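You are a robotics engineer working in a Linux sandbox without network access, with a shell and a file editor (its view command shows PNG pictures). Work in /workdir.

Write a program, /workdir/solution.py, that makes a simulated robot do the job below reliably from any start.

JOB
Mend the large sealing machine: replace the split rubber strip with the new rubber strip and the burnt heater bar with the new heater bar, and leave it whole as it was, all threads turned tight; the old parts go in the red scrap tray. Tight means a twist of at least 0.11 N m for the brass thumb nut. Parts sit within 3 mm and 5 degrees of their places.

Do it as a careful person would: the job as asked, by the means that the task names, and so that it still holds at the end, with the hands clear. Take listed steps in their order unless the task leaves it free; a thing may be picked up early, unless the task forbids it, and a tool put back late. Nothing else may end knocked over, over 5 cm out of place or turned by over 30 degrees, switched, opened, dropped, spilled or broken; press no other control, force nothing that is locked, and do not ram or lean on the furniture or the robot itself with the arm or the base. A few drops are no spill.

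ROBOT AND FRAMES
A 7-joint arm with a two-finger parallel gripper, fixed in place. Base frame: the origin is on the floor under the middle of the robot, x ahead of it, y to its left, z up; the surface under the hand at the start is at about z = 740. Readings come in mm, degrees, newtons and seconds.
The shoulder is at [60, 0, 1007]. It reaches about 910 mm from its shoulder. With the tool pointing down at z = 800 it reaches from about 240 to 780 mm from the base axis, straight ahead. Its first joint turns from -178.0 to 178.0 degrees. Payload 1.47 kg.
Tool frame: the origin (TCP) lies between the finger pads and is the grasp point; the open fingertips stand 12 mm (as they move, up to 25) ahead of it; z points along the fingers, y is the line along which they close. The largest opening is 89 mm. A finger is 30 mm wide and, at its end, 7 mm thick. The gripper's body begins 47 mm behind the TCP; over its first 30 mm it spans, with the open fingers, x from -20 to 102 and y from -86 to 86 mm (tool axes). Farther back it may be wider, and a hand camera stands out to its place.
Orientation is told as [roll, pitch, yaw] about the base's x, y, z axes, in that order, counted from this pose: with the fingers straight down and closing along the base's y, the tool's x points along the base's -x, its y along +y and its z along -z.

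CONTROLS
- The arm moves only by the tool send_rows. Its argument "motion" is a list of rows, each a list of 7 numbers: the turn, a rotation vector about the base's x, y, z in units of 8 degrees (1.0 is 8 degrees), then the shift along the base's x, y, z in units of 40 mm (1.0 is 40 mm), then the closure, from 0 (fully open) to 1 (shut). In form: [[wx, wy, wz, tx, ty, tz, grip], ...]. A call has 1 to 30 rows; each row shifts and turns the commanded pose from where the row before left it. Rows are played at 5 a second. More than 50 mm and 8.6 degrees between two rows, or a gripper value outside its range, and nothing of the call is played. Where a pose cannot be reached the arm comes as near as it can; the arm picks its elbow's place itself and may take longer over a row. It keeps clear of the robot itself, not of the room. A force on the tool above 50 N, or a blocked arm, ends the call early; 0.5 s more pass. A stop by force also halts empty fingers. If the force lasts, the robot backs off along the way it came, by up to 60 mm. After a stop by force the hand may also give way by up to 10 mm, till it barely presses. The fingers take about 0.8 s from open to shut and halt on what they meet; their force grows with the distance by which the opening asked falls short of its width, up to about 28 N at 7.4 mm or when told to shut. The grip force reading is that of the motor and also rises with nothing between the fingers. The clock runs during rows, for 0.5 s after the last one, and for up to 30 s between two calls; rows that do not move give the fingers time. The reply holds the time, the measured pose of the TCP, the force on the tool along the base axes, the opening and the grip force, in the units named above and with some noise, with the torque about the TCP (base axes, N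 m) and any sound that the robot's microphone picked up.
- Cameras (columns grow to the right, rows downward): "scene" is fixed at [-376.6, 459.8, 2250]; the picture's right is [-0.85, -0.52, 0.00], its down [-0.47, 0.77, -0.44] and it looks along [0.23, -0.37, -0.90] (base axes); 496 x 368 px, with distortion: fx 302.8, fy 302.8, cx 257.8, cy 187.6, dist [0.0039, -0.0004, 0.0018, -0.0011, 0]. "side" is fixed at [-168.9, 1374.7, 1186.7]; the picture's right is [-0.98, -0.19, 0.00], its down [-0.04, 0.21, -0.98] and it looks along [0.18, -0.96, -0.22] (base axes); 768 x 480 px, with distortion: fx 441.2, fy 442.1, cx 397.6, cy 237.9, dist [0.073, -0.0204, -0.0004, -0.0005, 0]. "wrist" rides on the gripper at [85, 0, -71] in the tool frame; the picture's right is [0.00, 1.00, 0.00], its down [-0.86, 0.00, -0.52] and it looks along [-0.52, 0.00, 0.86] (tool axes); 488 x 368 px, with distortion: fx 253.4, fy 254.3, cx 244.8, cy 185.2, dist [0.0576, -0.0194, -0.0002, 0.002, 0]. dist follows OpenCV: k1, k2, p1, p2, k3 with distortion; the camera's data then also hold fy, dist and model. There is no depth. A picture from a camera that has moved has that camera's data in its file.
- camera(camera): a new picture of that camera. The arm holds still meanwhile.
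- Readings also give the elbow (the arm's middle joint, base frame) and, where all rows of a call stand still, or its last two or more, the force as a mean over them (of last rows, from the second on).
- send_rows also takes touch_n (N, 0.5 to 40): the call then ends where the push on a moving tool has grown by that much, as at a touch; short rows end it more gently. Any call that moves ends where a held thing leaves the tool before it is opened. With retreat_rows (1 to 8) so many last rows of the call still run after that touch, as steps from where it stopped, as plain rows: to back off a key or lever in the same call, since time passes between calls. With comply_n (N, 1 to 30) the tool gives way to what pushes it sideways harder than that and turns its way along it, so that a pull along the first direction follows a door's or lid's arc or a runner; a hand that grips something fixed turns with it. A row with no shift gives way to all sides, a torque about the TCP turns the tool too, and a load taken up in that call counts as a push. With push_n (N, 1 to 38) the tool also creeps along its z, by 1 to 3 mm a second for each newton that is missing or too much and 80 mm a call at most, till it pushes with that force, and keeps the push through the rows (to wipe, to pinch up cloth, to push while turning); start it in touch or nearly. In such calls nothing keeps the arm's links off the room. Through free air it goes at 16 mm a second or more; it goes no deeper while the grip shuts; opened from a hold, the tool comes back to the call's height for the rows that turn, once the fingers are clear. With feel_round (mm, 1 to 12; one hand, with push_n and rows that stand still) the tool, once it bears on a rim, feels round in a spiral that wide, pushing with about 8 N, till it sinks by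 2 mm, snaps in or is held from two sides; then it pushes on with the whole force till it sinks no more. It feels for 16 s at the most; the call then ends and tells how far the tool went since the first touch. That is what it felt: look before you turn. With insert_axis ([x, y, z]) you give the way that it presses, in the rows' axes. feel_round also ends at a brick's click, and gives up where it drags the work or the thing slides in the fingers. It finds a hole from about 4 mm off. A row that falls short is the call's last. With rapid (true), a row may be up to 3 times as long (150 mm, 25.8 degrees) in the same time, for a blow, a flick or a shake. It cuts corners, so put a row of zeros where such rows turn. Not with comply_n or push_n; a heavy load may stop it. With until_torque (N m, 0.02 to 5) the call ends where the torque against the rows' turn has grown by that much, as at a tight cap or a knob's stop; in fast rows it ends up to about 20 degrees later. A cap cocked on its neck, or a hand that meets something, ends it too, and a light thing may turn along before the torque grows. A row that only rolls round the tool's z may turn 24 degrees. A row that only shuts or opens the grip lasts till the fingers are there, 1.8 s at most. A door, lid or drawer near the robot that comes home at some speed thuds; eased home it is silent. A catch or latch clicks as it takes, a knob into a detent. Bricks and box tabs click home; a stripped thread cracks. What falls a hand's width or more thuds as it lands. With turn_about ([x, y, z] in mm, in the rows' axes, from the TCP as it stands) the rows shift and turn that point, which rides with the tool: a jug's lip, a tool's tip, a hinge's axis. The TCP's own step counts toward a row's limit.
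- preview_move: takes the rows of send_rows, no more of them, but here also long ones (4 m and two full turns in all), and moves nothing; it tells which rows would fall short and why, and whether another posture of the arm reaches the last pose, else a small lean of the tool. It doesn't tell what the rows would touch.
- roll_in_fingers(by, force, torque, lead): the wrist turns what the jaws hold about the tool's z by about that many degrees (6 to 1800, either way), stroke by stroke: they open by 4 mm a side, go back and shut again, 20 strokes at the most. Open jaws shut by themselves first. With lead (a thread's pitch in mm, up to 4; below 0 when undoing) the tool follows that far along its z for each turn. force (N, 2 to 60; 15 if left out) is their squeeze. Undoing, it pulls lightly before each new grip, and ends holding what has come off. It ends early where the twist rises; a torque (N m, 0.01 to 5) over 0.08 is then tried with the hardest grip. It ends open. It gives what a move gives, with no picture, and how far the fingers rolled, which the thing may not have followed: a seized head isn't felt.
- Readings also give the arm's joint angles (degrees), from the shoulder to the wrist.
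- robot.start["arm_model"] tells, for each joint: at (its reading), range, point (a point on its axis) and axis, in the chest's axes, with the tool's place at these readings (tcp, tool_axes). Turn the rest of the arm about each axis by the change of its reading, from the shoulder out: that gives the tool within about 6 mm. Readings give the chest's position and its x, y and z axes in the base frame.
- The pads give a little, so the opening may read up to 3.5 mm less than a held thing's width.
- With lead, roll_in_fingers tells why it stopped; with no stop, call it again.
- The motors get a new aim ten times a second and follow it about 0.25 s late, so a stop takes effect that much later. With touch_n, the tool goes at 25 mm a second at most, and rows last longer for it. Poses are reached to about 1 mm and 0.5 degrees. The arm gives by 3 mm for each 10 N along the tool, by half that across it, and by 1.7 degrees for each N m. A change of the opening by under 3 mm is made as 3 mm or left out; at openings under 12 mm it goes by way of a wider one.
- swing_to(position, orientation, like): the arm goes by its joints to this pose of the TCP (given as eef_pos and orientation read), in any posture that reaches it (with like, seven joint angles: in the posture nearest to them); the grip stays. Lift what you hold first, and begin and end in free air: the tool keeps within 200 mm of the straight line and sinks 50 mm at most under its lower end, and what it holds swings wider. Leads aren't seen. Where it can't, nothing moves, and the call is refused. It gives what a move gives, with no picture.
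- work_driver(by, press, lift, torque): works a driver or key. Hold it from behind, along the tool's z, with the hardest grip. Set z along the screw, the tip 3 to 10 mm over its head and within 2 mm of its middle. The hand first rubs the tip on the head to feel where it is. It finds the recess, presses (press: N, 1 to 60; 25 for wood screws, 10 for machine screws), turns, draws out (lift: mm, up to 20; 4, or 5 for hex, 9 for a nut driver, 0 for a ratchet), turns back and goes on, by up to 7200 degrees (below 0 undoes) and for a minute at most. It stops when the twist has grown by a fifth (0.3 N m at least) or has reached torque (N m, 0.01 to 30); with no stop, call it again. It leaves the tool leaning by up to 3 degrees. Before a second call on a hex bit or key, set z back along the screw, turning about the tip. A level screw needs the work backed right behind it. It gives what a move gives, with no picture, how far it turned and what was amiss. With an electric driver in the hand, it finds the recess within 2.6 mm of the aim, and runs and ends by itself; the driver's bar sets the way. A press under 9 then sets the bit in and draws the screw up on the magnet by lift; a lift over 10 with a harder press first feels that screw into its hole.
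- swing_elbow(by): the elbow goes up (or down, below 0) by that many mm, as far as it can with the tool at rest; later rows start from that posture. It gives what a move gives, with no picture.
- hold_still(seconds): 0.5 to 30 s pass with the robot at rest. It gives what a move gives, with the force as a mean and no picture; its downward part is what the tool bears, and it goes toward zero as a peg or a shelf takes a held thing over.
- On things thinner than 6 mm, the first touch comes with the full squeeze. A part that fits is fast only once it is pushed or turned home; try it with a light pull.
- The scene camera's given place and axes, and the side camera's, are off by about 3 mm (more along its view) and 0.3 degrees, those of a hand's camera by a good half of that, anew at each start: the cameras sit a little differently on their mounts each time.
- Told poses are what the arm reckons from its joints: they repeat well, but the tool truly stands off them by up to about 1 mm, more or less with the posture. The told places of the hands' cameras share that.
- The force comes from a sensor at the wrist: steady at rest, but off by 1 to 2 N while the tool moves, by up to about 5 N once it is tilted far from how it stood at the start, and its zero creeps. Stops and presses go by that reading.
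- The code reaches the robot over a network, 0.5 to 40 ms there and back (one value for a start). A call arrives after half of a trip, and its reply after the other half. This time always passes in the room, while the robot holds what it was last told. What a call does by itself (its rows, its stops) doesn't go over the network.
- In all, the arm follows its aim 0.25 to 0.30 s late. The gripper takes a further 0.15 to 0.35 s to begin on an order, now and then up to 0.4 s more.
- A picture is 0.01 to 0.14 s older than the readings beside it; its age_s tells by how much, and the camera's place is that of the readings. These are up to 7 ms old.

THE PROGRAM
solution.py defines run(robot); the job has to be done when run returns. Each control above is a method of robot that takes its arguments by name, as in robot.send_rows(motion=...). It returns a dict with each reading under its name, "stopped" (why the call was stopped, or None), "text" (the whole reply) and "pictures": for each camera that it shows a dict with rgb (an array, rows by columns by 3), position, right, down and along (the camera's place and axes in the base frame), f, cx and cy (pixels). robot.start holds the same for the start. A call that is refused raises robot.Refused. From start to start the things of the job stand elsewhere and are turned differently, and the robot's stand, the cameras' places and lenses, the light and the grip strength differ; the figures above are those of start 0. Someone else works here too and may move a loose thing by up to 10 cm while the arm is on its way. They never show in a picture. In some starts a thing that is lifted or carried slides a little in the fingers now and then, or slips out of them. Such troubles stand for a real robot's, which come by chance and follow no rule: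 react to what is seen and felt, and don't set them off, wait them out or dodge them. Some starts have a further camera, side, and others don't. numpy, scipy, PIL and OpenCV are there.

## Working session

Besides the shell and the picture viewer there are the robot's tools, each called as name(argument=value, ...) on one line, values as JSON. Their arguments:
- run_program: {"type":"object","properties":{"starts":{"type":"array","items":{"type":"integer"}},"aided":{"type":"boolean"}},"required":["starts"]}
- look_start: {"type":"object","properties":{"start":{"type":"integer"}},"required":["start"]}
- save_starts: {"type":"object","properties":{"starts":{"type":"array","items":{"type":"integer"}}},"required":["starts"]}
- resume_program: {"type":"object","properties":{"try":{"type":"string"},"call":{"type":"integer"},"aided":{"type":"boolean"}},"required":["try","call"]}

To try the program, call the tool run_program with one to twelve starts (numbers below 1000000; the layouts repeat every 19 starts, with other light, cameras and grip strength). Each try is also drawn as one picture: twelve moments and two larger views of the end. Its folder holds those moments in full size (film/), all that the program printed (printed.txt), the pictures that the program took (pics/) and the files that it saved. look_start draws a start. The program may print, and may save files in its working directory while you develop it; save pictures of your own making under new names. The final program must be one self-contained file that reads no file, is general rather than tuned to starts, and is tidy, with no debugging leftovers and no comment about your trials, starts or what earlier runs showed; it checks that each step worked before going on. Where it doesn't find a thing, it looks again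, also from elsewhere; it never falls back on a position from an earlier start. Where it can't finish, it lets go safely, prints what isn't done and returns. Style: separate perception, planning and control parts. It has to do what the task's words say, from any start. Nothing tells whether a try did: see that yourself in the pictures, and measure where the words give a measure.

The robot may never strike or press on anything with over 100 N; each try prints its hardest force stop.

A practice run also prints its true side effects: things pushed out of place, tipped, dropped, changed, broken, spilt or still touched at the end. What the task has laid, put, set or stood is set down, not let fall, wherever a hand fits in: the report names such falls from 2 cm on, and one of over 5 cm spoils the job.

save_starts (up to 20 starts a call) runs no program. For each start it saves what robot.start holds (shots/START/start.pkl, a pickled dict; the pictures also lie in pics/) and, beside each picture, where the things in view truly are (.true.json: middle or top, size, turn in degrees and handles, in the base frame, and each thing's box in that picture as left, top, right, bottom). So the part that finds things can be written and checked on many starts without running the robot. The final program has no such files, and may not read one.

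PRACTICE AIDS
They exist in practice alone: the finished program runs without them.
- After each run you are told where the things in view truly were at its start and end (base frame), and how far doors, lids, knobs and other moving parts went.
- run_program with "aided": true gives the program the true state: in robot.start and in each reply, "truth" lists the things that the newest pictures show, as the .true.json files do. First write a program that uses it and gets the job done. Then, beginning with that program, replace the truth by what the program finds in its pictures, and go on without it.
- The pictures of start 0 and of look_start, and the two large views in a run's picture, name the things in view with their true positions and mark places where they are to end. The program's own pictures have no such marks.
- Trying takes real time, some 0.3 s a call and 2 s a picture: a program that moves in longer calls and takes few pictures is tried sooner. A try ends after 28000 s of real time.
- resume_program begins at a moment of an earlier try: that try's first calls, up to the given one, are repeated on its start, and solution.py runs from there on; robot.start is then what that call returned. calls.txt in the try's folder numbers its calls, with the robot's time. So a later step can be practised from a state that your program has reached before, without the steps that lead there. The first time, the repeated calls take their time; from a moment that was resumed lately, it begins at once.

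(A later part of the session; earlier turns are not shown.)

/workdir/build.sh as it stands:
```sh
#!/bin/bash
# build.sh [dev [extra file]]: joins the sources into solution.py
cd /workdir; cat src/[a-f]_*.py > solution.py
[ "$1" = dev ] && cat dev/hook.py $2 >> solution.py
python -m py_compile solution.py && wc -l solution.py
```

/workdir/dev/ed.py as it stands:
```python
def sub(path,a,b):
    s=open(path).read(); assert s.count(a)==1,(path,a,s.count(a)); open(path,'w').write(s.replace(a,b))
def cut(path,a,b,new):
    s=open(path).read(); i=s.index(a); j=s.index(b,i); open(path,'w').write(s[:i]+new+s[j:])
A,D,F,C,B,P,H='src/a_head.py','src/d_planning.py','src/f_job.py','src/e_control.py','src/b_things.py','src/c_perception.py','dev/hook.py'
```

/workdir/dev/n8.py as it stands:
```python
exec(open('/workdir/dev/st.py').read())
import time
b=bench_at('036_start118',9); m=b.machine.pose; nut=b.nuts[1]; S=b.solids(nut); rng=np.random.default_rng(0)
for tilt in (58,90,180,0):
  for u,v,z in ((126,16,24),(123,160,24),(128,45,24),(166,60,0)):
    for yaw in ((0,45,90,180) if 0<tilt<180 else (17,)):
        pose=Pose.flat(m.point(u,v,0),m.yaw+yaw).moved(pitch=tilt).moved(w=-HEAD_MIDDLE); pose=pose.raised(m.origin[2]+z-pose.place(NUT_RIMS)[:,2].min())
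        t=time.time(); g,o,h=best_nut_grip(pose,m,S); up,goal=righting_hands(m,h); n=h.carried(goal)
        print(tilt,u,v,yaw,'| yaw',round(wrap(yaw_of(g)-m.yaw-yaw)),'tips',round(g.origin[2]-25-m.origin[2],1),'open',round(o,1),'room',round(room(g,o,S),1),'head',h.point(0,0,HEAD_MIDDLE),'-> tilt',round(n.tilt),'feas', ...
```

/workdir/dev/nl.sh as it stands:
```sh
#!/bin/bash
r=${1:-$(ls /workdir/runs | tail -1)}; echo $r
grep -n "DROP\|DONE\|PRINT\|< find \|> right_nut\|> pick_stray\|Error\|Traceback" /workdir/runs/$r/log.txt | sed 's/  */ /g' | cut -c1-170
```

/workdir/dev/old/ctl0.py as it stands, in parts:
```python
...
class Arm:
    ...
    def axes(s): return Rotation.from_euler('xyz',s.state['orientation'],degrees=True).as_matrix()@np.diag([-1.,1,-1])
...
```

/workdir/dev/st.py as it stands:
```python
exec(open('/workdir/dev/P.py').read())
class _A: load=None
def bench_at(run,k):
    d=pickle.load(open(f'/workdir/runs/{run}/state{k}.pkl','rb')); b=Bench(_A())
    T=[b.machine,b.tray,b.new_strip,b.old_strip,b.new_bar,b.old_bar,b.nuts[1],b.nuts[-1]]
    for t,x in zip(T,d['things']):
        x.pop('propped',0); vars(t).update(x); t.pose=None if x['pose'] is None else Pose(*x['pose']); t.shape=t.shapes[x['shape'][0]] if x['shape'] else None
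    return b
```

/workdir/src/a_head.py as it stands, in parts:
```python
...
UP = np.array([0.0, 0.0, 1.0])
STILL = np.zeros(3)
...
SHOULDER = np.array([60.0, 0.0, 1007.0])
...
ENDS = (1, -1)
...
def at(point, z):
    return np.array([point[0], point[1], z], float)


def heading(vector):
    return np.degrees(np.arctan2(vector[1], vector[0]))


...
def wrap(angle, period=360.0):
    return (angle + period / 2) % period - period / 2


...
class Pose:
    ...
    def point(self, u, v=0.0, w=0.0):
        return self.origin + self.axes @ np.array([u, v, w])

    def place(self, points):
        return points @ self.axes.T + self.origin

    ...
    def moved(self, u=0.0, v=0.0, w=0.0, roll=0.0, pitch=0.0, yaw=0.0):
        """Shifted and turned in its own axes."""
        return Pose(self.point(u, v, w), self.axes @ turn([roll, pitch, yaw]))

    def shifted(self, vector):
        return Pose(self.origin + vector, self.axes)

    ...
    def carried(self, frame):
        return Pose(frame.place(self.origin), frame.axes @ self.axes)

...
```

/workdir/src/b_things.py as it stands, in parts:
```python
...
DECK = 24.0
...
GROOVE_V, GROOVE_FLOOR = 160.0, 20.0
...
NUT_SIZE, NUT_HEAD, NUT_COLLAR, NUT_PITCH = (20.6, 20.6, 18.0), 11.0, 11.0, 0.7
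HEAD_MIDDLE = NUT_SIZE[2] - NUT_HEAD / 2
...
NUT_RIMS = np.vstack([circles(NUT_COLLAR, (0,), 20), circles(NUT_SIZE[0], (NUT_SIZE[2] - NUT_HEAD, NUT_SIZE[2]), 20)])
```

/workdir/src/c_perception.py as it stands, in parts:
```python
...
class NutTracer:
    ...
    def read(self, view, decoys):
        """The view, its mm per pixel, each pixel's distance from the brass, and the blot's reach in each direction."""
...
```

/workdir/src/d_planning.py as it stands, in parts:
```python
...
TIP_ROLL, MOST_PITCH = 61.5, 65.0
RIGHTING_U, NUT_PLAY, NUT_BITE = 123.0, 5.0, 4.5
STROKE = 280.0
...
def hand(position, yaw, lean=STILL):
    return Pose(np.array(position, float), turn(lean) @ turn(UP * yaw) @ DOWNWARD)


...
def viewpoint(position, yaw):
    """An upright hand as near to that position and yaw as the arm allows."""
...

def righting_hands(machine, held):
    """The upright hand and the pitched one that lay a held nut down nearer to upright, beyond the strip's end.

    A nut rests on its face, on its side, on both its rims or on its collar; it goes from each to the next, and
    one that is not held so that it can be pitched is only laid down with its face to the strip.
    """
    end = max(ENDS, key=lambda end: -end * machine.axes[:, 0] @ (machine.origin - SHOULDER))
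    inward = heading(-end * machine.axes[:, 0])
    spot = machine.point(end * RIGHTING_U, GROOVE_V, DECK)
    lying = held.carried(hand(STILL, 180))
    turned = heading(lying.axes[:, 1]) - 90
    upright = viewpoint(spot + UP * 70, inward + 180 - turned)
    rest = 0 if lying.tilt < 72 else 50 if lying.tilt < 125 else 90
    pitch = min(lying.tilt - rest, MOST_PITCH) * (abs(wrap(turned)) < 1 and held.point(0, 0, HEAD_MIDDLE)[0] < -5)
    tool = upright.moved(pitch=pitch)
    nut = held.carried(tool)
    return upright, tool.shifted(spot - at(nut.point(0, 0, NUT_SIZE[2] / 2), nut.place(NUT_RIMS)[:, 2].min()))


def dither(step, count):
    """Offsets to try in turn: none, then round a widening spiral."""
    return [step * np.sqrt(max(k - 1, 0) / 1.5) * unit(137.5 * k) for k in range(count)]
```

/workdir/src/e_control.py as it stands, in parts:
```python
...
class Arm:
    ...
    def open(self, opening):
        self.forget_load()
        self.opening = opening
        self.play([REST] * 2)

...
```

```bash
cd /workdir; sed -n '237,258p;276,296p;539,558p;951,961p' runs/051_start118/log.txt | sed 's/  */ /g; s/stopped in row.*chang\?/STOP/' | cut -c1-170
```

```text
 > pick_stray_nut thumb nut
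 . #488 2r d[0.0 0.0 0.0] t903 p 549.0 142.4 817.0 o 0.1 -0.1 63.3 F 0.2 0.2 0.2 T -0.02 0.04 0.01 w 25.2 q7 119 
 . #489 30r d[-104.3 144.5 0.0] t910 p 444.8 287.5 817.7 o 0.2 0.2 -125.9 F 0.0 0.0 0.5 T 0.01 0.01 0.00 w 25.2 q7 -19 
 . #490 12r d[113.9 -110.6 0.0] t913 p 558.4 176.0 817.8 o 0.1 -0.1 -94.8 F 0.1 0.0 0.3 T 0.00 0.01 0.01 w 25.2 q7 -69 
 . #491 2r d[0.0 0.0 -2.2] touch t914 p 558.8 176.0 815.3 o 0.1 -0.1 -94.8 F 0.3 0.1 0.4 T 0.00 0.05 0.00 w 25.2 q7 -69 
 . #492 2r d[-0.3 0.2 0.3] t915 p 558.4 177.2 815.4 o 0.1 -0.1 -94.8 F 0.3 0.1 0.5 T -0.01 0.04 0.00 w 25.2 q7 -69 
 . #493 4r d[0.1 -1.0 0.2] t916 p 558.5 175.2 815.2 o -0.1 0.3 -95.3 F 0.2 0.1 0.4 T 0.00 0.02 0.01 w 25.2 q7 -70 
 . #494 4r d[0.0 1.0 0.4] t917 p 558.2 176.7 816.7 o 0.1 -0.1 -94.8 F 0.4 0.2 0.3 T -0.02 0.06 0.01 w 25.2 q7 -69 
 . #495 14r d[0.0 0.0 -19.1] touch t921 p 558.4 176.3 796.4 o 0.1 -0.1 -94.8 F 0.2 0.4 0.3 T -0.05 0.02 0.01 w 25.2 q7 -70 
 . #496 2r d[0.0 0.0 0.0] t922 p 558.4 176.3 796.5 o 0.1 -0.1 -94.8 F 0.3 0.3 0.4 T -0.03 0.03 0.01 w 21.2 q7 -70 
 . #497 11r d[0.0 0.0 20.0] touch t925 p 558.1 176.4 816.7 o 0.1 -0.1 -94.8 F 0.3 0.3 -0.3 T -0.03 0.05 0.00 w 21.2 q7 -69 TRUE 556 163 794 y-3 t90 783 806
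 > right_nut thumb nut
 . #498 6r d[0.6 -18.1 17.0] t927 p 559.0 158.3 833.6 o -0.1 -0.1 -92.7 F 0.1 0.3 -0.2 T -0.04 0.02 0.01 w 21.2 q7 -73 TRUE 558 145 811 y-1 t90 800 823
 . #499 7r d[-0.5 -5.7 -15.9] t929 p 558.3 152.9 818.3 o -0.3 43.7 -93.0 F 0.3 -0.2 -0.3 T 0.07 0.03 0.01 w 21.2 q7 -129 TRUE 558 157 793 y-5 t46 778 808
 . #500 2r d[0.2 -0.3 -15.6] t930 p 558.1 153.1 802.3 o 0.1 43.8 -92.6 F 0.4 0.0 -0.3 T 0.04 0.04 0.01 w 21.2 q7 -131 TRUE 557 158 777 y-5 t46 762 792
 . #501 10r d[0.0 0.0 -8.6] touch t931 p 558.7 152.6 799.6 o 0.1 43.8 -92.6 F 0.3 0.0 0.4 T 0.00 0.01 0.00 w 21.2 q7 -131 STOP TRUE 558 157 775 y-5 t46 760 789
 . #502 2r d[0.0 0.0 0.0] t933 p 558.7 152.6 799.6 o 0.1 43.8 -92.6 F 0.2 0.1 0.1 T 0.02 0.02 -0.01 w 25.9 q7 -131 
 . #503 6r d[0.0 0.0 30.0] t934 p 558.3 152.9 829.8 o 0.1 43.8 -92.6 F 0.2 0.2 0.2 T 0.00 0.02 -0.01 w 25.9 q7 -128 
 . #504 7r d[0.4 5.4 3.9] t936 p 559.7 158.0 833.6 o 0.2 0.3 -92.9 F 0.2 0.5 0.4 T -0.07 0.05 0.01 w 25.9 q7 -72 
 > find thumb nut
 . #505 9r d[-24.8 -66.1 126.4] t939 p 534.3 92.1 960.1 o -0.3 -0.3 -72.9 F 0.5 0.4 0.4 T -0.06 0.07 0.01 w 25.9 q7 -96 
 . #506 2r d[0.0 0.0 0.0] t940 p 534.3 92.1 960.0 o -0.3 -0.3 -73.0 F 0.4 0.4 0.3 T -0.06 0.06 0.01 w 25.9 q7 -96 
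 > pick_stray_nut thumb nut
 . #522 2r d[0.0 0.0 0.0] t975 p 550.0 145.4 817.2 o 0.0 0.2 63.3 F 0.3 0.1 0.3 T -0.02 0.05 0.01 w 24.8 q7 122 
 . #523 30r d[-105.3 141.5 -0.2] t982 p 444.1 287.1 817.0 o 0.0 0.1 -123.7 F 0.5 0.3 0.3 T -0.03 0.08 0.01 w 24.8 q7 -21 
 . #524 12r d[113.8 -108.7 0.0] t985 p 558.3 177.7 816.9 o 0.2 0.0 -92.7 F 0.5 0.2 0.3 T -0.02 0.09 0.01 w 24.8 q7 -69 
 . #525 2r d[0.0 0.0 -1.0] touch t986 p 558.0 177.6 815.6 o 0.2 0.0 -92.8 F 0.4 0.2 0.3 T -0.03 0.07 0.01 w 24.8 q7 -69 
 . #526 2r d[0.4 0.6 0.3] t987 p 558.4 179.3 817.2 o 0.2 0.0 -92.3 F 0.5 0.2 0.1 T -0.04 0.08 0.00 w 24.8 q7 -69 
 . #527 4r d[0.0 -1.1 -1.3] t988 p 558.2 177.8 814.7 o -0.3 -0.3 -92.8 F 0.5 0.2 0.3 T -0.03 0.07 0.01 w 24.8 q7 -69 
 . #528 13r d[0.0 0.0 -16.8] touch t991 p 558.8 177.3 798.2 o -0.3 -0.2 -92.8 F 0.6 0.2 0.3 T -0.03 0.10 0.01 w 24.8 q7 -70 
 . #529 2r d[0.0 0.0 0.0] t993 p 558.8 177.3 798.4 o -0.3 -0.2 -92.8 F 0.5 0.4 0.6 T -0.05 0.09 0.01 w 20.9 q7 -70 
 . #530 11r d[0.0 0.0 20.0] touch t996 p 558.2 177.2 818.6 o -0.3 -0.2 -92.8 F 0.5 0.2 -0.1 T -0.03 0.07 0.01 w 20.9 q7 -69 TRUE 557 165 794 y-2 t90 782 806
 > right_nut thumb nut
 . #531 6r d[0.5 -18.9 15.1] t997 p 558.3 158.8 833.6 o 0.1 -0.1 -92.7 F 0.6 0.3 -0.1 T -0.05 0.10 0.01 w 20.9 q7 -71 TRUE 557 147 809 y-2 t90 797 821
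 . #532 6r d[0.2 -5.5 -14.1] t999 p 558.8 152.9 819.1 o -0.1 39.5 -92.7 F 0.3 0.0 0.0 T 0.00 0.03 0.01 w 20.9 q7 -124 TRUE 558 158 793 y-8 t50 777 808
 . #533 2r d[-0.3 0.4 -14.6] t1000 p 558.4 153.6 804.8 o -0.1 39.4 -92.6 F 0.4 0.2 -0.2 T -0.01 0.04 0.01 w 20.9 q7 -125 TRUE 557 158 778 y-8 t50 763 794
 . #534 11r d[0.0 0.0 -9.3] touch t1002 p 558.2 153.4 800.7 o -0.2 39.4 -92.6 F 0.2 0.0 0.2 T 0.02 0.04 0.01 w 20.9 q7 -126 STOP TRUE 557 158 774 y-8 t50 759 790
 . #535 2r d[0.0 0.0 0.0] t1004 p 558.2 153.4 800.7 o -0.2 39.4 -92.6 F 0.4 0.0 0.1 T 0.02 0.04 0.02 w 25.9 q7 -126 
 . #536 6r d[0.0 0.0 30.0] t1006 p 557.9 153.5 830.0 o -0.2 39.4 -92.7 F 0.5 -0.2 0.0 T 0.05 0.05 0.02 w 25.9 q7 -122 
 . #537 6r d[0.8 4.8 3.7] t1007 p 559.6 158.4 833.7 o 0.3 0.0 -92.9 F 0.8 0.3 0.1 T -0.05 0.12 0.01 w 25.9 q7 -70 
 > find thumb nut
 . #538 9r d[-25.3 -66.4 126.3] t1010 p 534.0 92.2 960.4 o 0.0 0.3 -73.0 F 0.5 0.5 0.3 T -0.07 0.07 0.02 w 25.9 q7 -96 
 . #539 2r d[0.0 0.0 0.0] t1011 p 534.1 92.2 960.3 o 0.0 0.3 -73.0 F 0.5 0.3 0.4 T -0.06 0.08 0.02 w 25.9 q7 -96 
 > pick_stray_nut thumb nut
 . #747 2r d[0.0 0.0 0.0] t1462 p 549.2 143.3 817.6 o 0.0 0.1 63.0 F 0.7 0.0 0.2 T 0.01 0.11 0.02 w 24.8 q7 130 
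 . #748 30r d[-104.5 143.6 -0.6] t1469 p 444.8 286.9 817.5 o 0.1 0.1 -123.7 F 0.9 0.2 0.3 T -0.02 0.13 0.02 w 24.8 q7 -14 
 . #749 12r d[114.8 -110.1 0.0] t1472 p 560.1 176.3 816.5 o 0.0 -0.2 -92.2 F 0.6 -0.1 0.2 T 0.01 0.10 0.02 w 24.8 q7 -62 
 . #750 2r d[0.0 0.0 -0.8] touch t1472 p 559.9 176.4 816.5 o 0.0 -0.2 -92.2 F 0.7 -0.1 0.2 T 0.01 0.12 0.02 w 24.8 q7 -62 
 . #751 2r d[-0.5 0.4 -0.8] t1474 p 559.6 177.3 815.4 o -0.2 0.3 -92.7 F 0.7 0.0 0.2 T 0.01 0.12 0.02 w 24.8 q7 -62 
 . #752 13r d[0.0 0.0 -17.7] touch t1477 p 559.6 177.4 796.9 o -0.2 0.3 -92.7 F 0.7 0.0 0.4 T 0.01 0.12 0.02 w 24.8 q7 -61 
 . #753 2r d[0.0 0.0 0.0] t1478 p 559.6 177.4 796.9 o -0.2 0.3 -92.7 F 0.6 0.0 0.5 T 0.01 0.12 0.01 w 20.9 q7 -61 
 . #754 11r d[0.0 0.0 20.0] touch t1481 p 559.5 177.3 817.5 o -0.2 0.3 -92.7 F 0.6 -0.1 -0.1 T 0.02 0.10 0.02 w 20.9 q7 -62 TRUE 558 164 795 y-1 t90 783 807
 > right_nut thumb nut
 . #755 7r d[-0.8 -19.0 16.2] t1483 p 558.1 158.5 833.4 o 0.0 -0.2 -92.7 F 0.9 0.0 -0.2 T 0.01 0.14 0.01 w 20.9 q7 -64 TRUE 557 145 811 y-1 t90 799 823
 . #756 6r d[0.4 -4.3 -15.0] t1485 p 559.4 153.3 818.6 o 0.3 39.3 -92.5 F 0.8 -0.2 -0.2 T 0.05 0.08 0.06 w 20.9 q7 -116 TRUE 559 156 793 y-8 t51 777 808
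 . #757 2r d[-0.9 0.9 -15.2] t1486 p 558.4 154.2 803.1 o 0.3 39.2 -92.5 F 0.7 -0.1 -0.1 T 0.01 0.08 0.04 w 20.9 q7 -117 TRUE 558 157 777 y-8 t51 762 793
 . #758 10r d[0.0 0.0 -8.7] touch t1487 p 558.1 154.5 799.8 o 0.3 39.2 -92.5 F 0.8 -0.3 0.8 T 0.05 0.07 0.06 w 20.9 q7 -117 STOP TRUE 558 157 774 y-8 t51 759 790
 . #759 2r d[0.0 0.0 0.0] t1489 p 558.1 154.4 799.7 o 0.0 39.7 -92.6 F 0.8 -0.2 0.2 T 0.04 0.08 0.06 w 25.9 q7 -117 
 . #760 6r d[0.0 0.0 30.0] t1490 p 557.9 154.6 829.9 o 0.0 39.7 -92.6 F 0.6 -0.3 0.2 T 0.06 0.08 0.04 w 25.9 q7 -115 
 . #761 6r d[0.8 3.7 3.8] t1492 p 559.3 157.9 833.8 o 0.2 -0.1 -92.9 F 0.8 -0.1 0.5 T 0.02 0.12 0.01 w 25.9 q7 -63 
 > find thumb nut
 . #762 9r d[-24.9 -65.8 126.2] t1494 p 534.0 92.9 959.7 o -0.4 0.1 -73.2 F 0.7 0.0 0.3 T 0.01 0.12 0.01 w 25.9 q7 -95 
 . #763 2r d[0.0 0.0 0.0] t1495 p 534.0 92.9 959.6 o -0.4 0.1 -73.2 F 0.8 0.0 0.3 T 0.01 0.12 0.02 w 25.9 q7 -95 
 < find 0.62 0.78 0.89 0.92 mid 441.1 152.8 777.1 tilt 139 head -95 TRUE 441 152 777 y-53 t142 761 794
 > pick_stray_nut thumb nut
 . #1049 2r d[0.0 0.0 0.0] t2021 p 431.8 128.4 817.4 o 0.1 0.0 66.7 F 0.4 0.2 0.1 T -0.02 0.06 0.01 w 23.2 q7 131 
 . #1050 8r d[8.3 13.1 7.5] t2023 p 440.1 141.6 824.6 o 0.0 0.0 84.6 F 0.3 0.3 0.1 T -0.03 0.05 0.01 w 23.2 q7 114 
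 . #1051 2r d[0.0 0.0 0.3] touch t2024 p 440.0 141.5 824.6 o 0.0 0.0 84.6 F 0.3 0.4 0.1 T -0.04 0.06 0.01 w 23.2 q7 114 
 . #1052 2r d[0.1 0.0 0.3] t2025 p 440.1 141.7 825.6 o 0.0 0.0 84.6 F 0.3 0.2 0.1 T -0.02 0.05 0.00 w 23.2 q7 114 
 . #1053 14r d[0.0 0.0 -18.7] touch t2028 p 440.9 141.0 807.4 o 0.0 0.0 84.6 F 0.3 0.4 0.3 T -0.05 0.06 0.02 w 23.2 q7 111 
 . #1054 2r d[0.0 0.0 0.0] t2030 p 442.1 141.6 811.2 o -0.4 0.0 85.1 F 0.1 -0.3 8.3 T 0.06 0.01 0.01 w 0.0 q7 111 
 . #1055 2r d[0.0 0.0 0.0] t2032 p 442.0 141.4 811.6 o -0.4 0.1 85.1 F 0.4 0.2 0.1 T -0.01 0.06 0.01 w 26.8 q7 111 
PRINT Trouble: the fingers did not close on the thumb nut as they should.
> undo_nut 1
```

```bash
cd /workdir; python - <<'E'
exec(open('dev/ed.py').read())
cut(D,'def righting_hands','def dither','''def righting_hands(machine, held):
    """The upright hand and the pitched one that lay a held nut down nearer to upright, beyond the strip's end.

    A nut rests on its face, on its side, on both its rims or on its collar, and goes from each to the next. One
    that is not held so that it can be pitched is only laid down, with its face to the strip.
    """
    end = max(ENDS, key=lambda end: -end * machine.axes[:, 0] @ (machine.origin - SHOULDER))
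    spot = machine.point(end * RIGHTING_U, GROOVE_V, DECK)
    lying = held.carried(hand(STILL, 180))
    turned = heading(lying.axes[:, 1]) - 90
    upright = viewpoint(spot + UP * 70, heading(end * machine.axes[:, 0]) - turned)
    tilt = 90 if abs(lying.tilt - 90) < 9 else lying.tilt
    pitch = min(tilt if tilt < 72 else tilt - ON_RIMS, MOST_PITCH)
    tool = upright.moved(pitch=pitch if abs(wrap(turned)) < 1 and held.point(0, 0, HEAD_MIDDLE)[0] < -5 else 0)
    nut = held.carried(tool)
    return upright, tool.shifted(spot - at(nut.point(0, 0, NUT_SIZE[2] / 2), nut.place(NUT_RIMS)[:, 2].min()))


''')
sub(D,'RIGHTING_U, NUT_PLAY, NUT_BITE = 123.0, 5.0, 4.5','RIGHTING_U, NUT_PLAY, NUT_BITE, ON_RIMS = 123.0, 5.0, 4.5, 61.5')
E
python dev/n8.py | cut -c1-150 | sed -n '1,2p;17,19p;33,40p'
cp dev/nutexp.py dev/e1.py; echo "_CFG.update(resume=('036_start118',9),n=6,seed=5,cap=1500,survey=1,tries=4,table=0.35,pitches=(60,65))" >> dev/e1.py; ./build.sh dev dev/e1.py
```

```text
58 126 16 0 | yaw -180 tips 37.6 open 25.3 room 1.9 head [-9. -0. 27.] -> tilt 0 feas True room 8.4 0.06
58 126 16 45 | yaw -180 tips 37.6 open 25.3 room 2.0 head [-9. -0. 27.] -> tilt 0 feas True room 8.4 0.06
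90 126 16 0 | yaw -180 tips 36.3 open 22.8 room 0.6 head [-9. -0. 27.] -> tilt 61 feas True room 8.1 0.06
90 126 16 45 | yaw -180 tips 36.3 open 22.8 room 0.6 head [-9.  0. 27.] -> tilt 61 feas True room 8.1 0.06
90 126 16 90 | yaw -180 tips 36.3 open 22.8 room 1.7 head [-9. -0. 27.] -> tilt 61 feas True room 8.1 0.06
180 126 16 17 | yaw 73 tips 37.0 open 16.0 room 2.1 head [-9.  -0.  32.5] -> tilt 115 feas True room 9.4 0.08
180 123 160 17 | yaw -17 tips 27.0 open 25.4 room 1.7 head [-9.  -0.  22.5] -> tilt 115 feas True room 5.1 0.08
180 128 45 17 | yaw -17 tips 37.0 open 15.9 room 3.3 head [-9.  -0.  32.5] -> tilt 115 feas True room 9.4 0.08
180 166 60 17 | yaw 163 tips 3.0 open 25.4 room 7.0 head [-9.   0.  22.5] -> tilt 115 feas True room 5.1 0.07
0 126 16 17 | yaw -77 tips 37.0 open 25.4 room 1.4 head [-9.   0.  25.5] -> tilt 0 feas True room 6.5 0.05
0 123 160 17 | yaw -17 tips 34.0 open 25.4 room 6.5 head [-9.  -0.  22.5] -> tilt 0 feas True room 6.5 0.05
0 128 45 17 | yaw -17 tips 35.5 open 25.4 room 1.8 head [-9. -0. 24.] -> tilt 0 feas True room 6.5 0.06
0 166 60 17 | yaw 163 tips 10.0 open 25.4 room 7.0 head [-9.   0.  22.5] -> tilt 0 feas True room 6.5 0.08
2137 solution.py
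```

resume_program(try="036_start118", call=312, aided=true)

```text
start 118: the program ran to its end; ended at 2233 s after 870 calls; force stops 0; side effects: none; picture: runs/052_start118/film.png
truly, at the start (base frame, mm): large vacuum sealer middle [433.0, 287.0, 758.0], turned -93.0 degrees; new heater bar middle [650.0, 238.0, 746.0], turned -84.0 degrees; brass thumb nut middle [410.0, 410.0, 773.0], turned -93.0 degrees; brass thumb nut middle [399.0, 166.0, 773.0], turned -93.0 degrees; foam ring middle [447.0, 286.0, 768.0], turned -93.0 degrees; foam ring middle [523.0, 283.0, 768.0], turned -93.0 degrees; new rubber strip middle [696.0, 205.0, 747.0], turned -88.0 degrees; split rubber strip middle [564.0, 281.0, 767.0], turned -93.0 degrees; burnt heater bar middle [405.0, 288.0, 767.0], turned -93.0 degrees; scrap top [536.0, -91.0, 744.0], turned -80.0 degrees; large sealer lid middle [536.0, 282.0, 752.0], turned to 180.0 degrees (shut 0.0, open 180.0); red scrap tray middle [536.0, -91.0, 751.0], turned -80.0 degrees; leaflet middle [827.0, 91.0, 873.0], turned -91.0 degrees; white card box lid flap middle [513.0, 469.0, 741.0], turned to 0.0 degrees (shut 90.0, open 0.0)
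truly, at the end (base frame, mm): large vacuum sealer middle [432.0, 287.0, 758.0], turned -93.0 degrees; new heater bar middle [404.0, 289.0, 767.0], turned -93.0 degrees; brass thumb nut middle [452.0, 409.0, 773.0], turned -121.0 degrees; brass thumb nut middle [441.0, 160.0, 773.0], turned 150.0 degrees; foam ring middle [446.0, 286.0, 768.0], turned -93.0 degrees; foam ring middle [522.0, 283.0, 768.0], turned -93.0 degrees; new rubber strip middle [564.0, 280.0, 767.0], turned -93.0 degrees; split rubber strip middle [529.0, -65.0, 751.0], turned -170.0 degrees; burnt heater bar middle [535.0, -93.0, 750.0], turned -170.0 degrees; scrap top [536.0, -90.0, 744.0], turned -80.0 degrees; large sealer lid middle [536.0, 282.0, 752.0], turned to 180.0 degrees (shut 0.0, open 180.0); white card box lid flap middle [513.0, 469.0, 741.0], turned to -0.0 degrees (shut 90.0, open 0.0); white card box right lid wing middle [422.0, 548.0, 742.0], turned to 0.0 degrees (shut 90.0, open 0.0); white card box lid middle [513.0, 550.0, 741.0], turned to -0.0 degrees (shut 90.0, open 0.0); white card box right back ear middle [413.0, 637.0, 742.0], turned to 0.0 degrees (shut 90.0, open 0.0); white card box left lid wing middle [604.0, 548.0, 741.0], turned to 0.0 degrees (shut 90.0, open 0.0)
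truly, parts that move: large sealer lid turns from 0 (shut) to 180 (open) degrees: 180 at the start, 180 to 180 on the way, 180 at the end; white card box lid flap turns from 90 (shut) to 0 (open) degrees: 0 at the start, 0 to 0 on the way, -0 at the end; white card box right lid wing turns from 90 (shut) to 0 (open) degrees: 0 at the start, 0 to 0 on the way, 0 at the end; white card box lid turns from 90 (shut) to 0 (open) degrees: 0 at the start, 0 to 0 on the way, -0 at the end; white card box left lid wing turns from 90 (shut) to 0 (open) degrees: 0 at the start, 0 to 0 on the way, 0 at the end; white card box right back ear turns from 90 (shut) to 0 (open) degrees: 0 at the start, 0 to 0 on the way, 0 at the end; white card box back wall turns from 90 (shut) to 0 (open) degrees: -0 at the start, -0 to -0 on the way, -0 at the end; speaker volume knob turns from 0 (shut) to 270 (open) degrees: 0 at the start, 0 to 0 on the way, 0 at the end
Trouble: the thumb nut slipped from the fingers.
Trouble: the arm was stopped: stopped in row 4: the held thing left the tool; the commanded pose is now the measured one.
Trouble: the fingers did not close on the thumb nut as they should.
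```

```bash
cd /workdir; dev/nl.sh | grep -v "> " | head -60
```

```text
052_start118
39:DROP 0 -1 129 48 pitch 60 yaw -66 TRUE 458 413 774 y-171 t58 756 791
61: < find 0.76 1.24 47.33 78.12 none TRUE 458 413 774 y-171 t58 756 791
77: < find 0.58 0.64 0.78 0.94 mid 457.8 412.8 774.6 tilt 59 head -59 TRUE 458 413 774 y-171 t58 756 791
115: < find 0.64 0.65 0.93 1.01 mid 558.2 158.0 774.3 tilt 59 head 82 TRUE 558 157 774 y-23 t58 757 791
154: < find 0.54 0.58 0.67 2.52 mid 559.1 158.2 773.7 tilt 4 head -177 TRUE 558 158 773 y-30 t0 764 783
192:DONE 0 453.2 409.7 764.5 TRUE 453 409 773 y-31 t0 764 783
230:DROP 1 1 131 13 pitch 65 yaw -83 TRUE 415 178 775 y166 t88 759 790
252: < find 0.44 0.80 0.87 0.94 mid 415.2 178.3 774.3 tilt 88 head 76 TRUE 415 178 775 y166 t88 759 790
290: < find 0.61 0.62 0.78 0.96 mid 558.3 157.0 774.2 tilt 60 head 87 TRUE 558 156 774 y151 t58 756 791
327: < find 0.53 0.58 0.68 2.45 mid 557.9 158.4 773.9 tilt 2 head -200 TRUE 557 158 773 y133 t0 764 783
364:DONE 1 441.1 163.7 764.0 TRUE 440 163 773 y133 t0 764 783
402:DROP 2 1 118 17 pitch 65 yaw -220 TRUE 412 176 775 y39 t90 761 788
425: < find 0.60 0.70 0.82 21.56 mid 412.0 177.2 774.7 tilt 89 head -230 TRUE 412 176 775 y39 t90 761 788
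437:PRINT Trouble: the thumb nut slipped from the fingers.
442:PRINT Trouble: the arm was stopped: stopped in row 4: the held thing left the tool; the commanded pose is now the measured one.
464: < find 0.55 0.68 0.80 17.34 mid 412.3 176.3 774.7 tilt 91 head -226 TRUE 413 175 775 y41 t90 760 789
477:PRINT Trouble: the fingers did not close on the thumb nut as they should.
499: < find 0.62 0.67 0.72 0.86 mid 413.4 177.0 774.4 tilt 92 head -224 TRUE 414 176 775 y44 t90 761 788
537: < find 0.62 0.63 0.84 1.08 mid 557.0 156.2 774.4 tilt 59 head 86 TRUE 557 155 774 y43 t58 757 791
576: < find 0.54 0.64 0.64 2.44 mid 558.3 157.3 774.0 tilt 3 head -190 TRUE 558 157 773 y59 t0 764 783
613:DONE 2 441.0 164.1 764.0 TRUE 440 164 773 y59 t0 764 783
652:DROP 3 -1 188 45 pitch 65 yaw -209 TRUE 456 474 753 y-73 t58 736 770
675: < find 0.48 0.69 0.77 0.78 mid 456.4 474.6 753.3 tilt 59 head -208 TRUE 456 474 753 y-73 t58 736 770
715: < find 0.52 0.59 0.63 2.61 mid 558.6 157.3 774.0 tilt 2 head -219 TRUE 558 157 773 y-121 t0 764 783
753:DONE 3 453.0 409.3 764.5 TRUE 452 409 773 y-121 t0 764 783
792:DROP 4 1 120 15 pitch 65 yaw -64 TRUE 413 165 774 y76 t58 757 790
814: < find 0.44 0.56 0.77 0.91 mid 413.5 165.3 773.8 tilt 57 head -65 TRUE 413 165 774 y76 t58 757 790
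851: < find 0.53 0.64 0.67 2.61 mid 558.1 157.8 774.0 tilt 2 head -238 TRUE 557 157 773 y-116 t0 764 783
888:DONE 4 440.7 163.0 764.0 TRUE 440 165 773 y-117 t0 764 783
927:DROP 5 1 132 16 pitch 65 yaw -197 TRUE 410 160 774 y-119 t72 759 790
949: < find 0.59 0.66 0.95 48.77 mid 410.9 160.5 773.1 tilt 78 head -198 TRUE 410 160 774 y-119 t72 759 790
987: < find 0.60 0.60 0.87 1.05 mid 557.5 156.6 774.3 tilt 60 head 85 TRUE 557 155 774 y161 t58 757 791
1025: < find 0.52 0.62 0.67 2.70 mid 558.3 157.4 774.1 tilt 3 head -200 TRUE 558 156 773 y150 t0 764 783
1062:DONE 5 441.2 162.3 764.0 TRUE 441 160 773 y150 t0 764 783
1120:PRINT after survey -0.5 -0.3 -0.0
1134:PRINT after survey 0.0 -0.7 -0.1
```

```bash
cd /workdir; md5sum solution.py dev/solution_046.py; ls runs | tail -3; sed -n '425,444p;464,478p;499,512p' runs/052_start118/log.txt | sed 's/  */ /g' | cut -c1-200
```

```text
fe17a435c51e6d7619e00e634dbf300b  solution.py
8e7b922fb6a692725a7f1a3a4a6f0c50  dev/solution_046.py
050_start118
051_start118
052_start118
 < find 0.60 0.70 0.82 21.56 mid 412.0 177.2 774.7 tilt 89 head -230 TRUE 412 176 775 y39 t90 761 788
 > pick_stray_nut thumb nut
 . #633 2r d[0.0 0.0 0.0] t1182 p 392.8 151.9 816.4 o 0.0 0.1 72.5 F 0.5 0.2 0.3 T -0.02 0.08 0.01 w 23.2 q7 133 
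 . #634 30r d[11.1 34.8 0.6] t1189 p 403.9 186.6 817.2 o -0.1 0.0 -81.5 F 0.3 0.1 0.3 T -0.01 0.06 0.02 w 23.2 q7 -70 
 . #635 9r d[0.0 0.0 2.8] t1191 p 404.2 186.4 820.3 o 0.0 -0.1 -49.9 F 0.5 0.0 0.2 T 0.01 0.08 0.01 w 23.2 q7 -102 
 . #636 2r d[0.0 0.0 -0.5] touch t1192 p 403.8 187.2 819.4 o 0.0 -0.1 -49.9 F 0.5 0.1 0.0 T -0.01 0.07 0.02 w 23.2 q7 -101 
 . #637 2r d[0.1 -0.5 0.4] t1193 p 404.3 186.1 819.2 o 0.0 -0.1 -49.5 F 0.3 0.1 0.1 T -0.02 0.06 0.01 w 23.2 q7 -102 
 . #638 4r d[-0.4 0.6 0.6] t1194 p 403.8 187.1 820.6 o 0.0 -0.1 -49.4 F 0.6 0.0 0.2 T -0.01 0.10 0.01 w 23.2 q7 -102 
 . #639 14r d[0.0 0.0 -18.8] touch t1198 p 403.9 187.0 802.8 o -0.1 -0.1 -49.4 F 0.5 0.2 0.7 T -0.02 0.08 0.01 w 23.2 q7 -102 stopped in row 14: the force on the tool chan 
 . #640 2r d[0.0 0.0 0.5] t1199 p 403.9 187.0 802.8 o 0.0 -0.1 -49.4 F 0.5 0.1 0.7 T -0.02 0.08 0.02 w 23.2 q7 -102 
 . #641 2r d[0.0 0.0 0.0] t1200 p 403.7 186.9 803.3 o -0.1 -0.1 -49.5 F -0.5 -0.6 1.7 T -0.04 0.11 0.00 w 19.3 q7 -102 
 . #642 11r d[0.0 0.0 20.0] touch t1202 p 405.4 187.7 810.5 o 0.3 -0.3 -49.4 F 0.3 0.0 6.8 T -0.09 0.03 0.01 w 0.0 q7 -102 stopped in row 3: the force on the tool chang TRUE 414 176 774 y40 t90 761 78
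PRINT Trouble: the thumb nut slipped from the fingers.
> undo_nut 1
 > recover_nut 1
 > find thumb nut
 . #643 10r d[-0.4 -78.7 149.5] t1203 p 403.6 171.2 842.0 o -0.1 -0.1 -52.6 F 0.4 0.1 0.1 T -0.01 0.07 0.02 w 0.0 q7 -100 stopped in row 4: the held thing left the too 
PRINT Trouble: the arm was stopped: stopped in row 4: the held thing left the tool; the commanded pose is now the measured one.
> undo_nut 1
 > recover_nut 1
 < find 0.55 0.68 0.80 17.34 mid 412.3 176.3 774.7 tilt 91 head -226 TRUE 413 175 775 y41 t90 760 789
 > pick_stray_nut thumb nut
 . #661 2r d[0.0 0.0 0.0] t1236 p 401.5 153.9 817.3 o 0.0 -0.1 71.9 F 0.3 -0.3 0.1 T 0.05 0.05 0.01 w 22.3 q7 133 
 . #662 30r d[2.1 31.4 0.0] t1243 p 403.6 184.9 817.1 o 0.2 0.1 -85.2 F 0.4 -0.2 0.3 T 0.03 0.07 0.02 w 22.3 q7 -66 
 . #663 10r d[0.0 0.0 2.4] t1245 p 403.3 184.9 819.5 o -0.1 -0.1 -46.1 F 0.4 0.0 0.2 T 0.00 0.06 0.01 w 22.3 q7 -105 
 . #664 2r d[0.0 0.0 0.2] touch t1246 p 403.3 184.9 819.5 o -0.1 -0.1 -46.1 F 0.2 -0.1 0.2 T 0.02 0.04 0.01 w 22.3 q7 -105 
 . #665 2r d[0.3 0.4 0.2] t1247 p 404.8 185.3 819.6 o 0.1 0.4 -46.1 F 0.3 -0.3 0.2 T 0.04 0.05 0.01 w 22.3 q7 -106 
 . #666 4r d[-1.2 0.0 0.1] t1248 p 402.6 186.0 819.9 o -0.1 -0.1 -46.1 F 0.4 -0.1 0.5 T 0.01 0.07 0.01 w 22.3 q7 -105 
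 . #667 4r d[1.0 -0.7 -0.2] t1250 p 404.1 185.2 820.0 o -0.1 -0.1 -46.1 F 0.4 -0.2 0.1 T 0.03 0.07 0.01 w 22.3 q7 -105 
 . #668 14r d[0.0 0.0 -18.3] touch t1253 p 403.6 184.8 802.8 o -0.1 -0.1 -46.1 F 0.5 0.0 0.6 T -0.01 0.07 0.02 w 22.3 q7 -105 stopped in row 14: the force on the tool chan 
 . #669 2r d[0.0 0.0 0.5] t1254 p 403.6 184.8 802.8 o -0.1 -0.1 -46.1 F 0.5 -0.2 0.4 T 0.01 0.09 0.01 w 22.3 q7 -105 
 . #670 2r d[0.0 0.0 0.0] t1256 p 407.2 187.2 810.5 o 0.5 -0.4 -46.1 F 0.4 1.0 12.0 T -0.04 0.01 0.02 w 0.0 q7 -105 
 . #671 2r d[0.0 0.0 0.0] t1258 p 407.1 187.2 810.6 o 0.5 -0.4 -46.0 F 0.4 -0.1 0.0 T 0.01 0.08 0.02 w 26.8 q7 -105 
PRINT Trouble: the fingers did not close on the thumb nut as they should.
> undo_nut 1
 < find 0.62 0.67 0.72 0.86 mid 413.4 177.0 774.4 tilt 92 head -224 TRUE 414 176 775 y44 t90 761 788
 > pick_stray_nut thumb nut
 . #689 2r d[0.0 0.0 0.0] t1291 p 394.8 152.0 817.4 o -0.1 -0.1 72.2 F 0.4 -0.1 0.5 T 0.01 0.08 0.01 w 22.9 q7 132 
 . #690 30r d[9.6 33.6 0.0] t1298 p 404.9 185.4 817.4 o 0.0 0.0 -82.9 F 0.5 -0.3 0.4 T 0.04 0.09 0.01 w 22.9 q7 -69 
 . #691 10r d[0.0 0.0 1.9] t1300 p 404.7 185.7 819.3 o 0.1 -0.1 -43.8 F 0.5 -0.2 0.5 T 0.03 0.09 0.01 w 22.9 q7 -108 
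 . #692 2r d[0.0 0.0 -0.0] touch t1302 p 404.6 185.7 819.3 o 0.0 -0.1 -43.8 F 0.5 -0.2 0.4 T 0.03 0.09 0.01 w 22.9 q7 -108 
 . #693 2r d[-0.2 -0.1 -0.0] t1302 p 404.6 185.7 819.3 o 0.0 -0.1 -43.8 F 0.5 -0.3 0.4 T 0.04 0.08 0.02 w 22.9 q7 -108 
 . #694 14r d[0.0 0.0 -18.0] touch t1306 p 404.6 185.9 802.8 o 0.0 -0.1 -43.8 F 0.5 -0.3 0.7 T 0.03 0.07 0.02 w 22.9 q7 -107 stopped in row 13: the force on the tool chan 
 . #695 2r d[0.0 0.0 0.5] t1307 p 404.6 185.9 802.8 o 0.0 -0.1 -43.8 F 0.5 -0.2 0.5 T 0.02 0.08 0.02 w 22.9 q7 -107 
 . #696 2r d[0.0 0.0 0.0] t1308 p 404.6 186.0 802.8 o 0.0 -0.1 -43.8 F 0.5 -0.2 0.4 T 0.03 0.09 0.01 w 19.6 q7 -107 
 . #697 11r d[0.0 0.0 20.0] touch t1311 p 404.3 185.7 823.5 o 0.1 -0.1 -43.8 F 0.3 -0.2 -0.2 T 0.03 0.07 0.01 w 19.6 q7 -108 TRUE 413 176 795 y47 t89 781 809
 > right_nut thumb nut
 . #698 22r d[154.4 -27.4 10.2] t1316 p 559.4 157.4 833.9 o -0.2 0.4 -92.6 F 0.6 -0.2 -0.1 T 0.03 0.10 0.02 w 19.6 q7 -70 TRUE 558 144 805 y-1 t89 791 819
 . #699 5r d[-0.8 -1.7 -9.1] t1317 p 558.5 156.2 824.9 o 0.2 28.5 -92.5 F 0.5 -0.3 -0.1 T 0.04 0.07 0.03 w 19.6 q7 -108 TRUE 558 157 793 y45 t61 776 810
```

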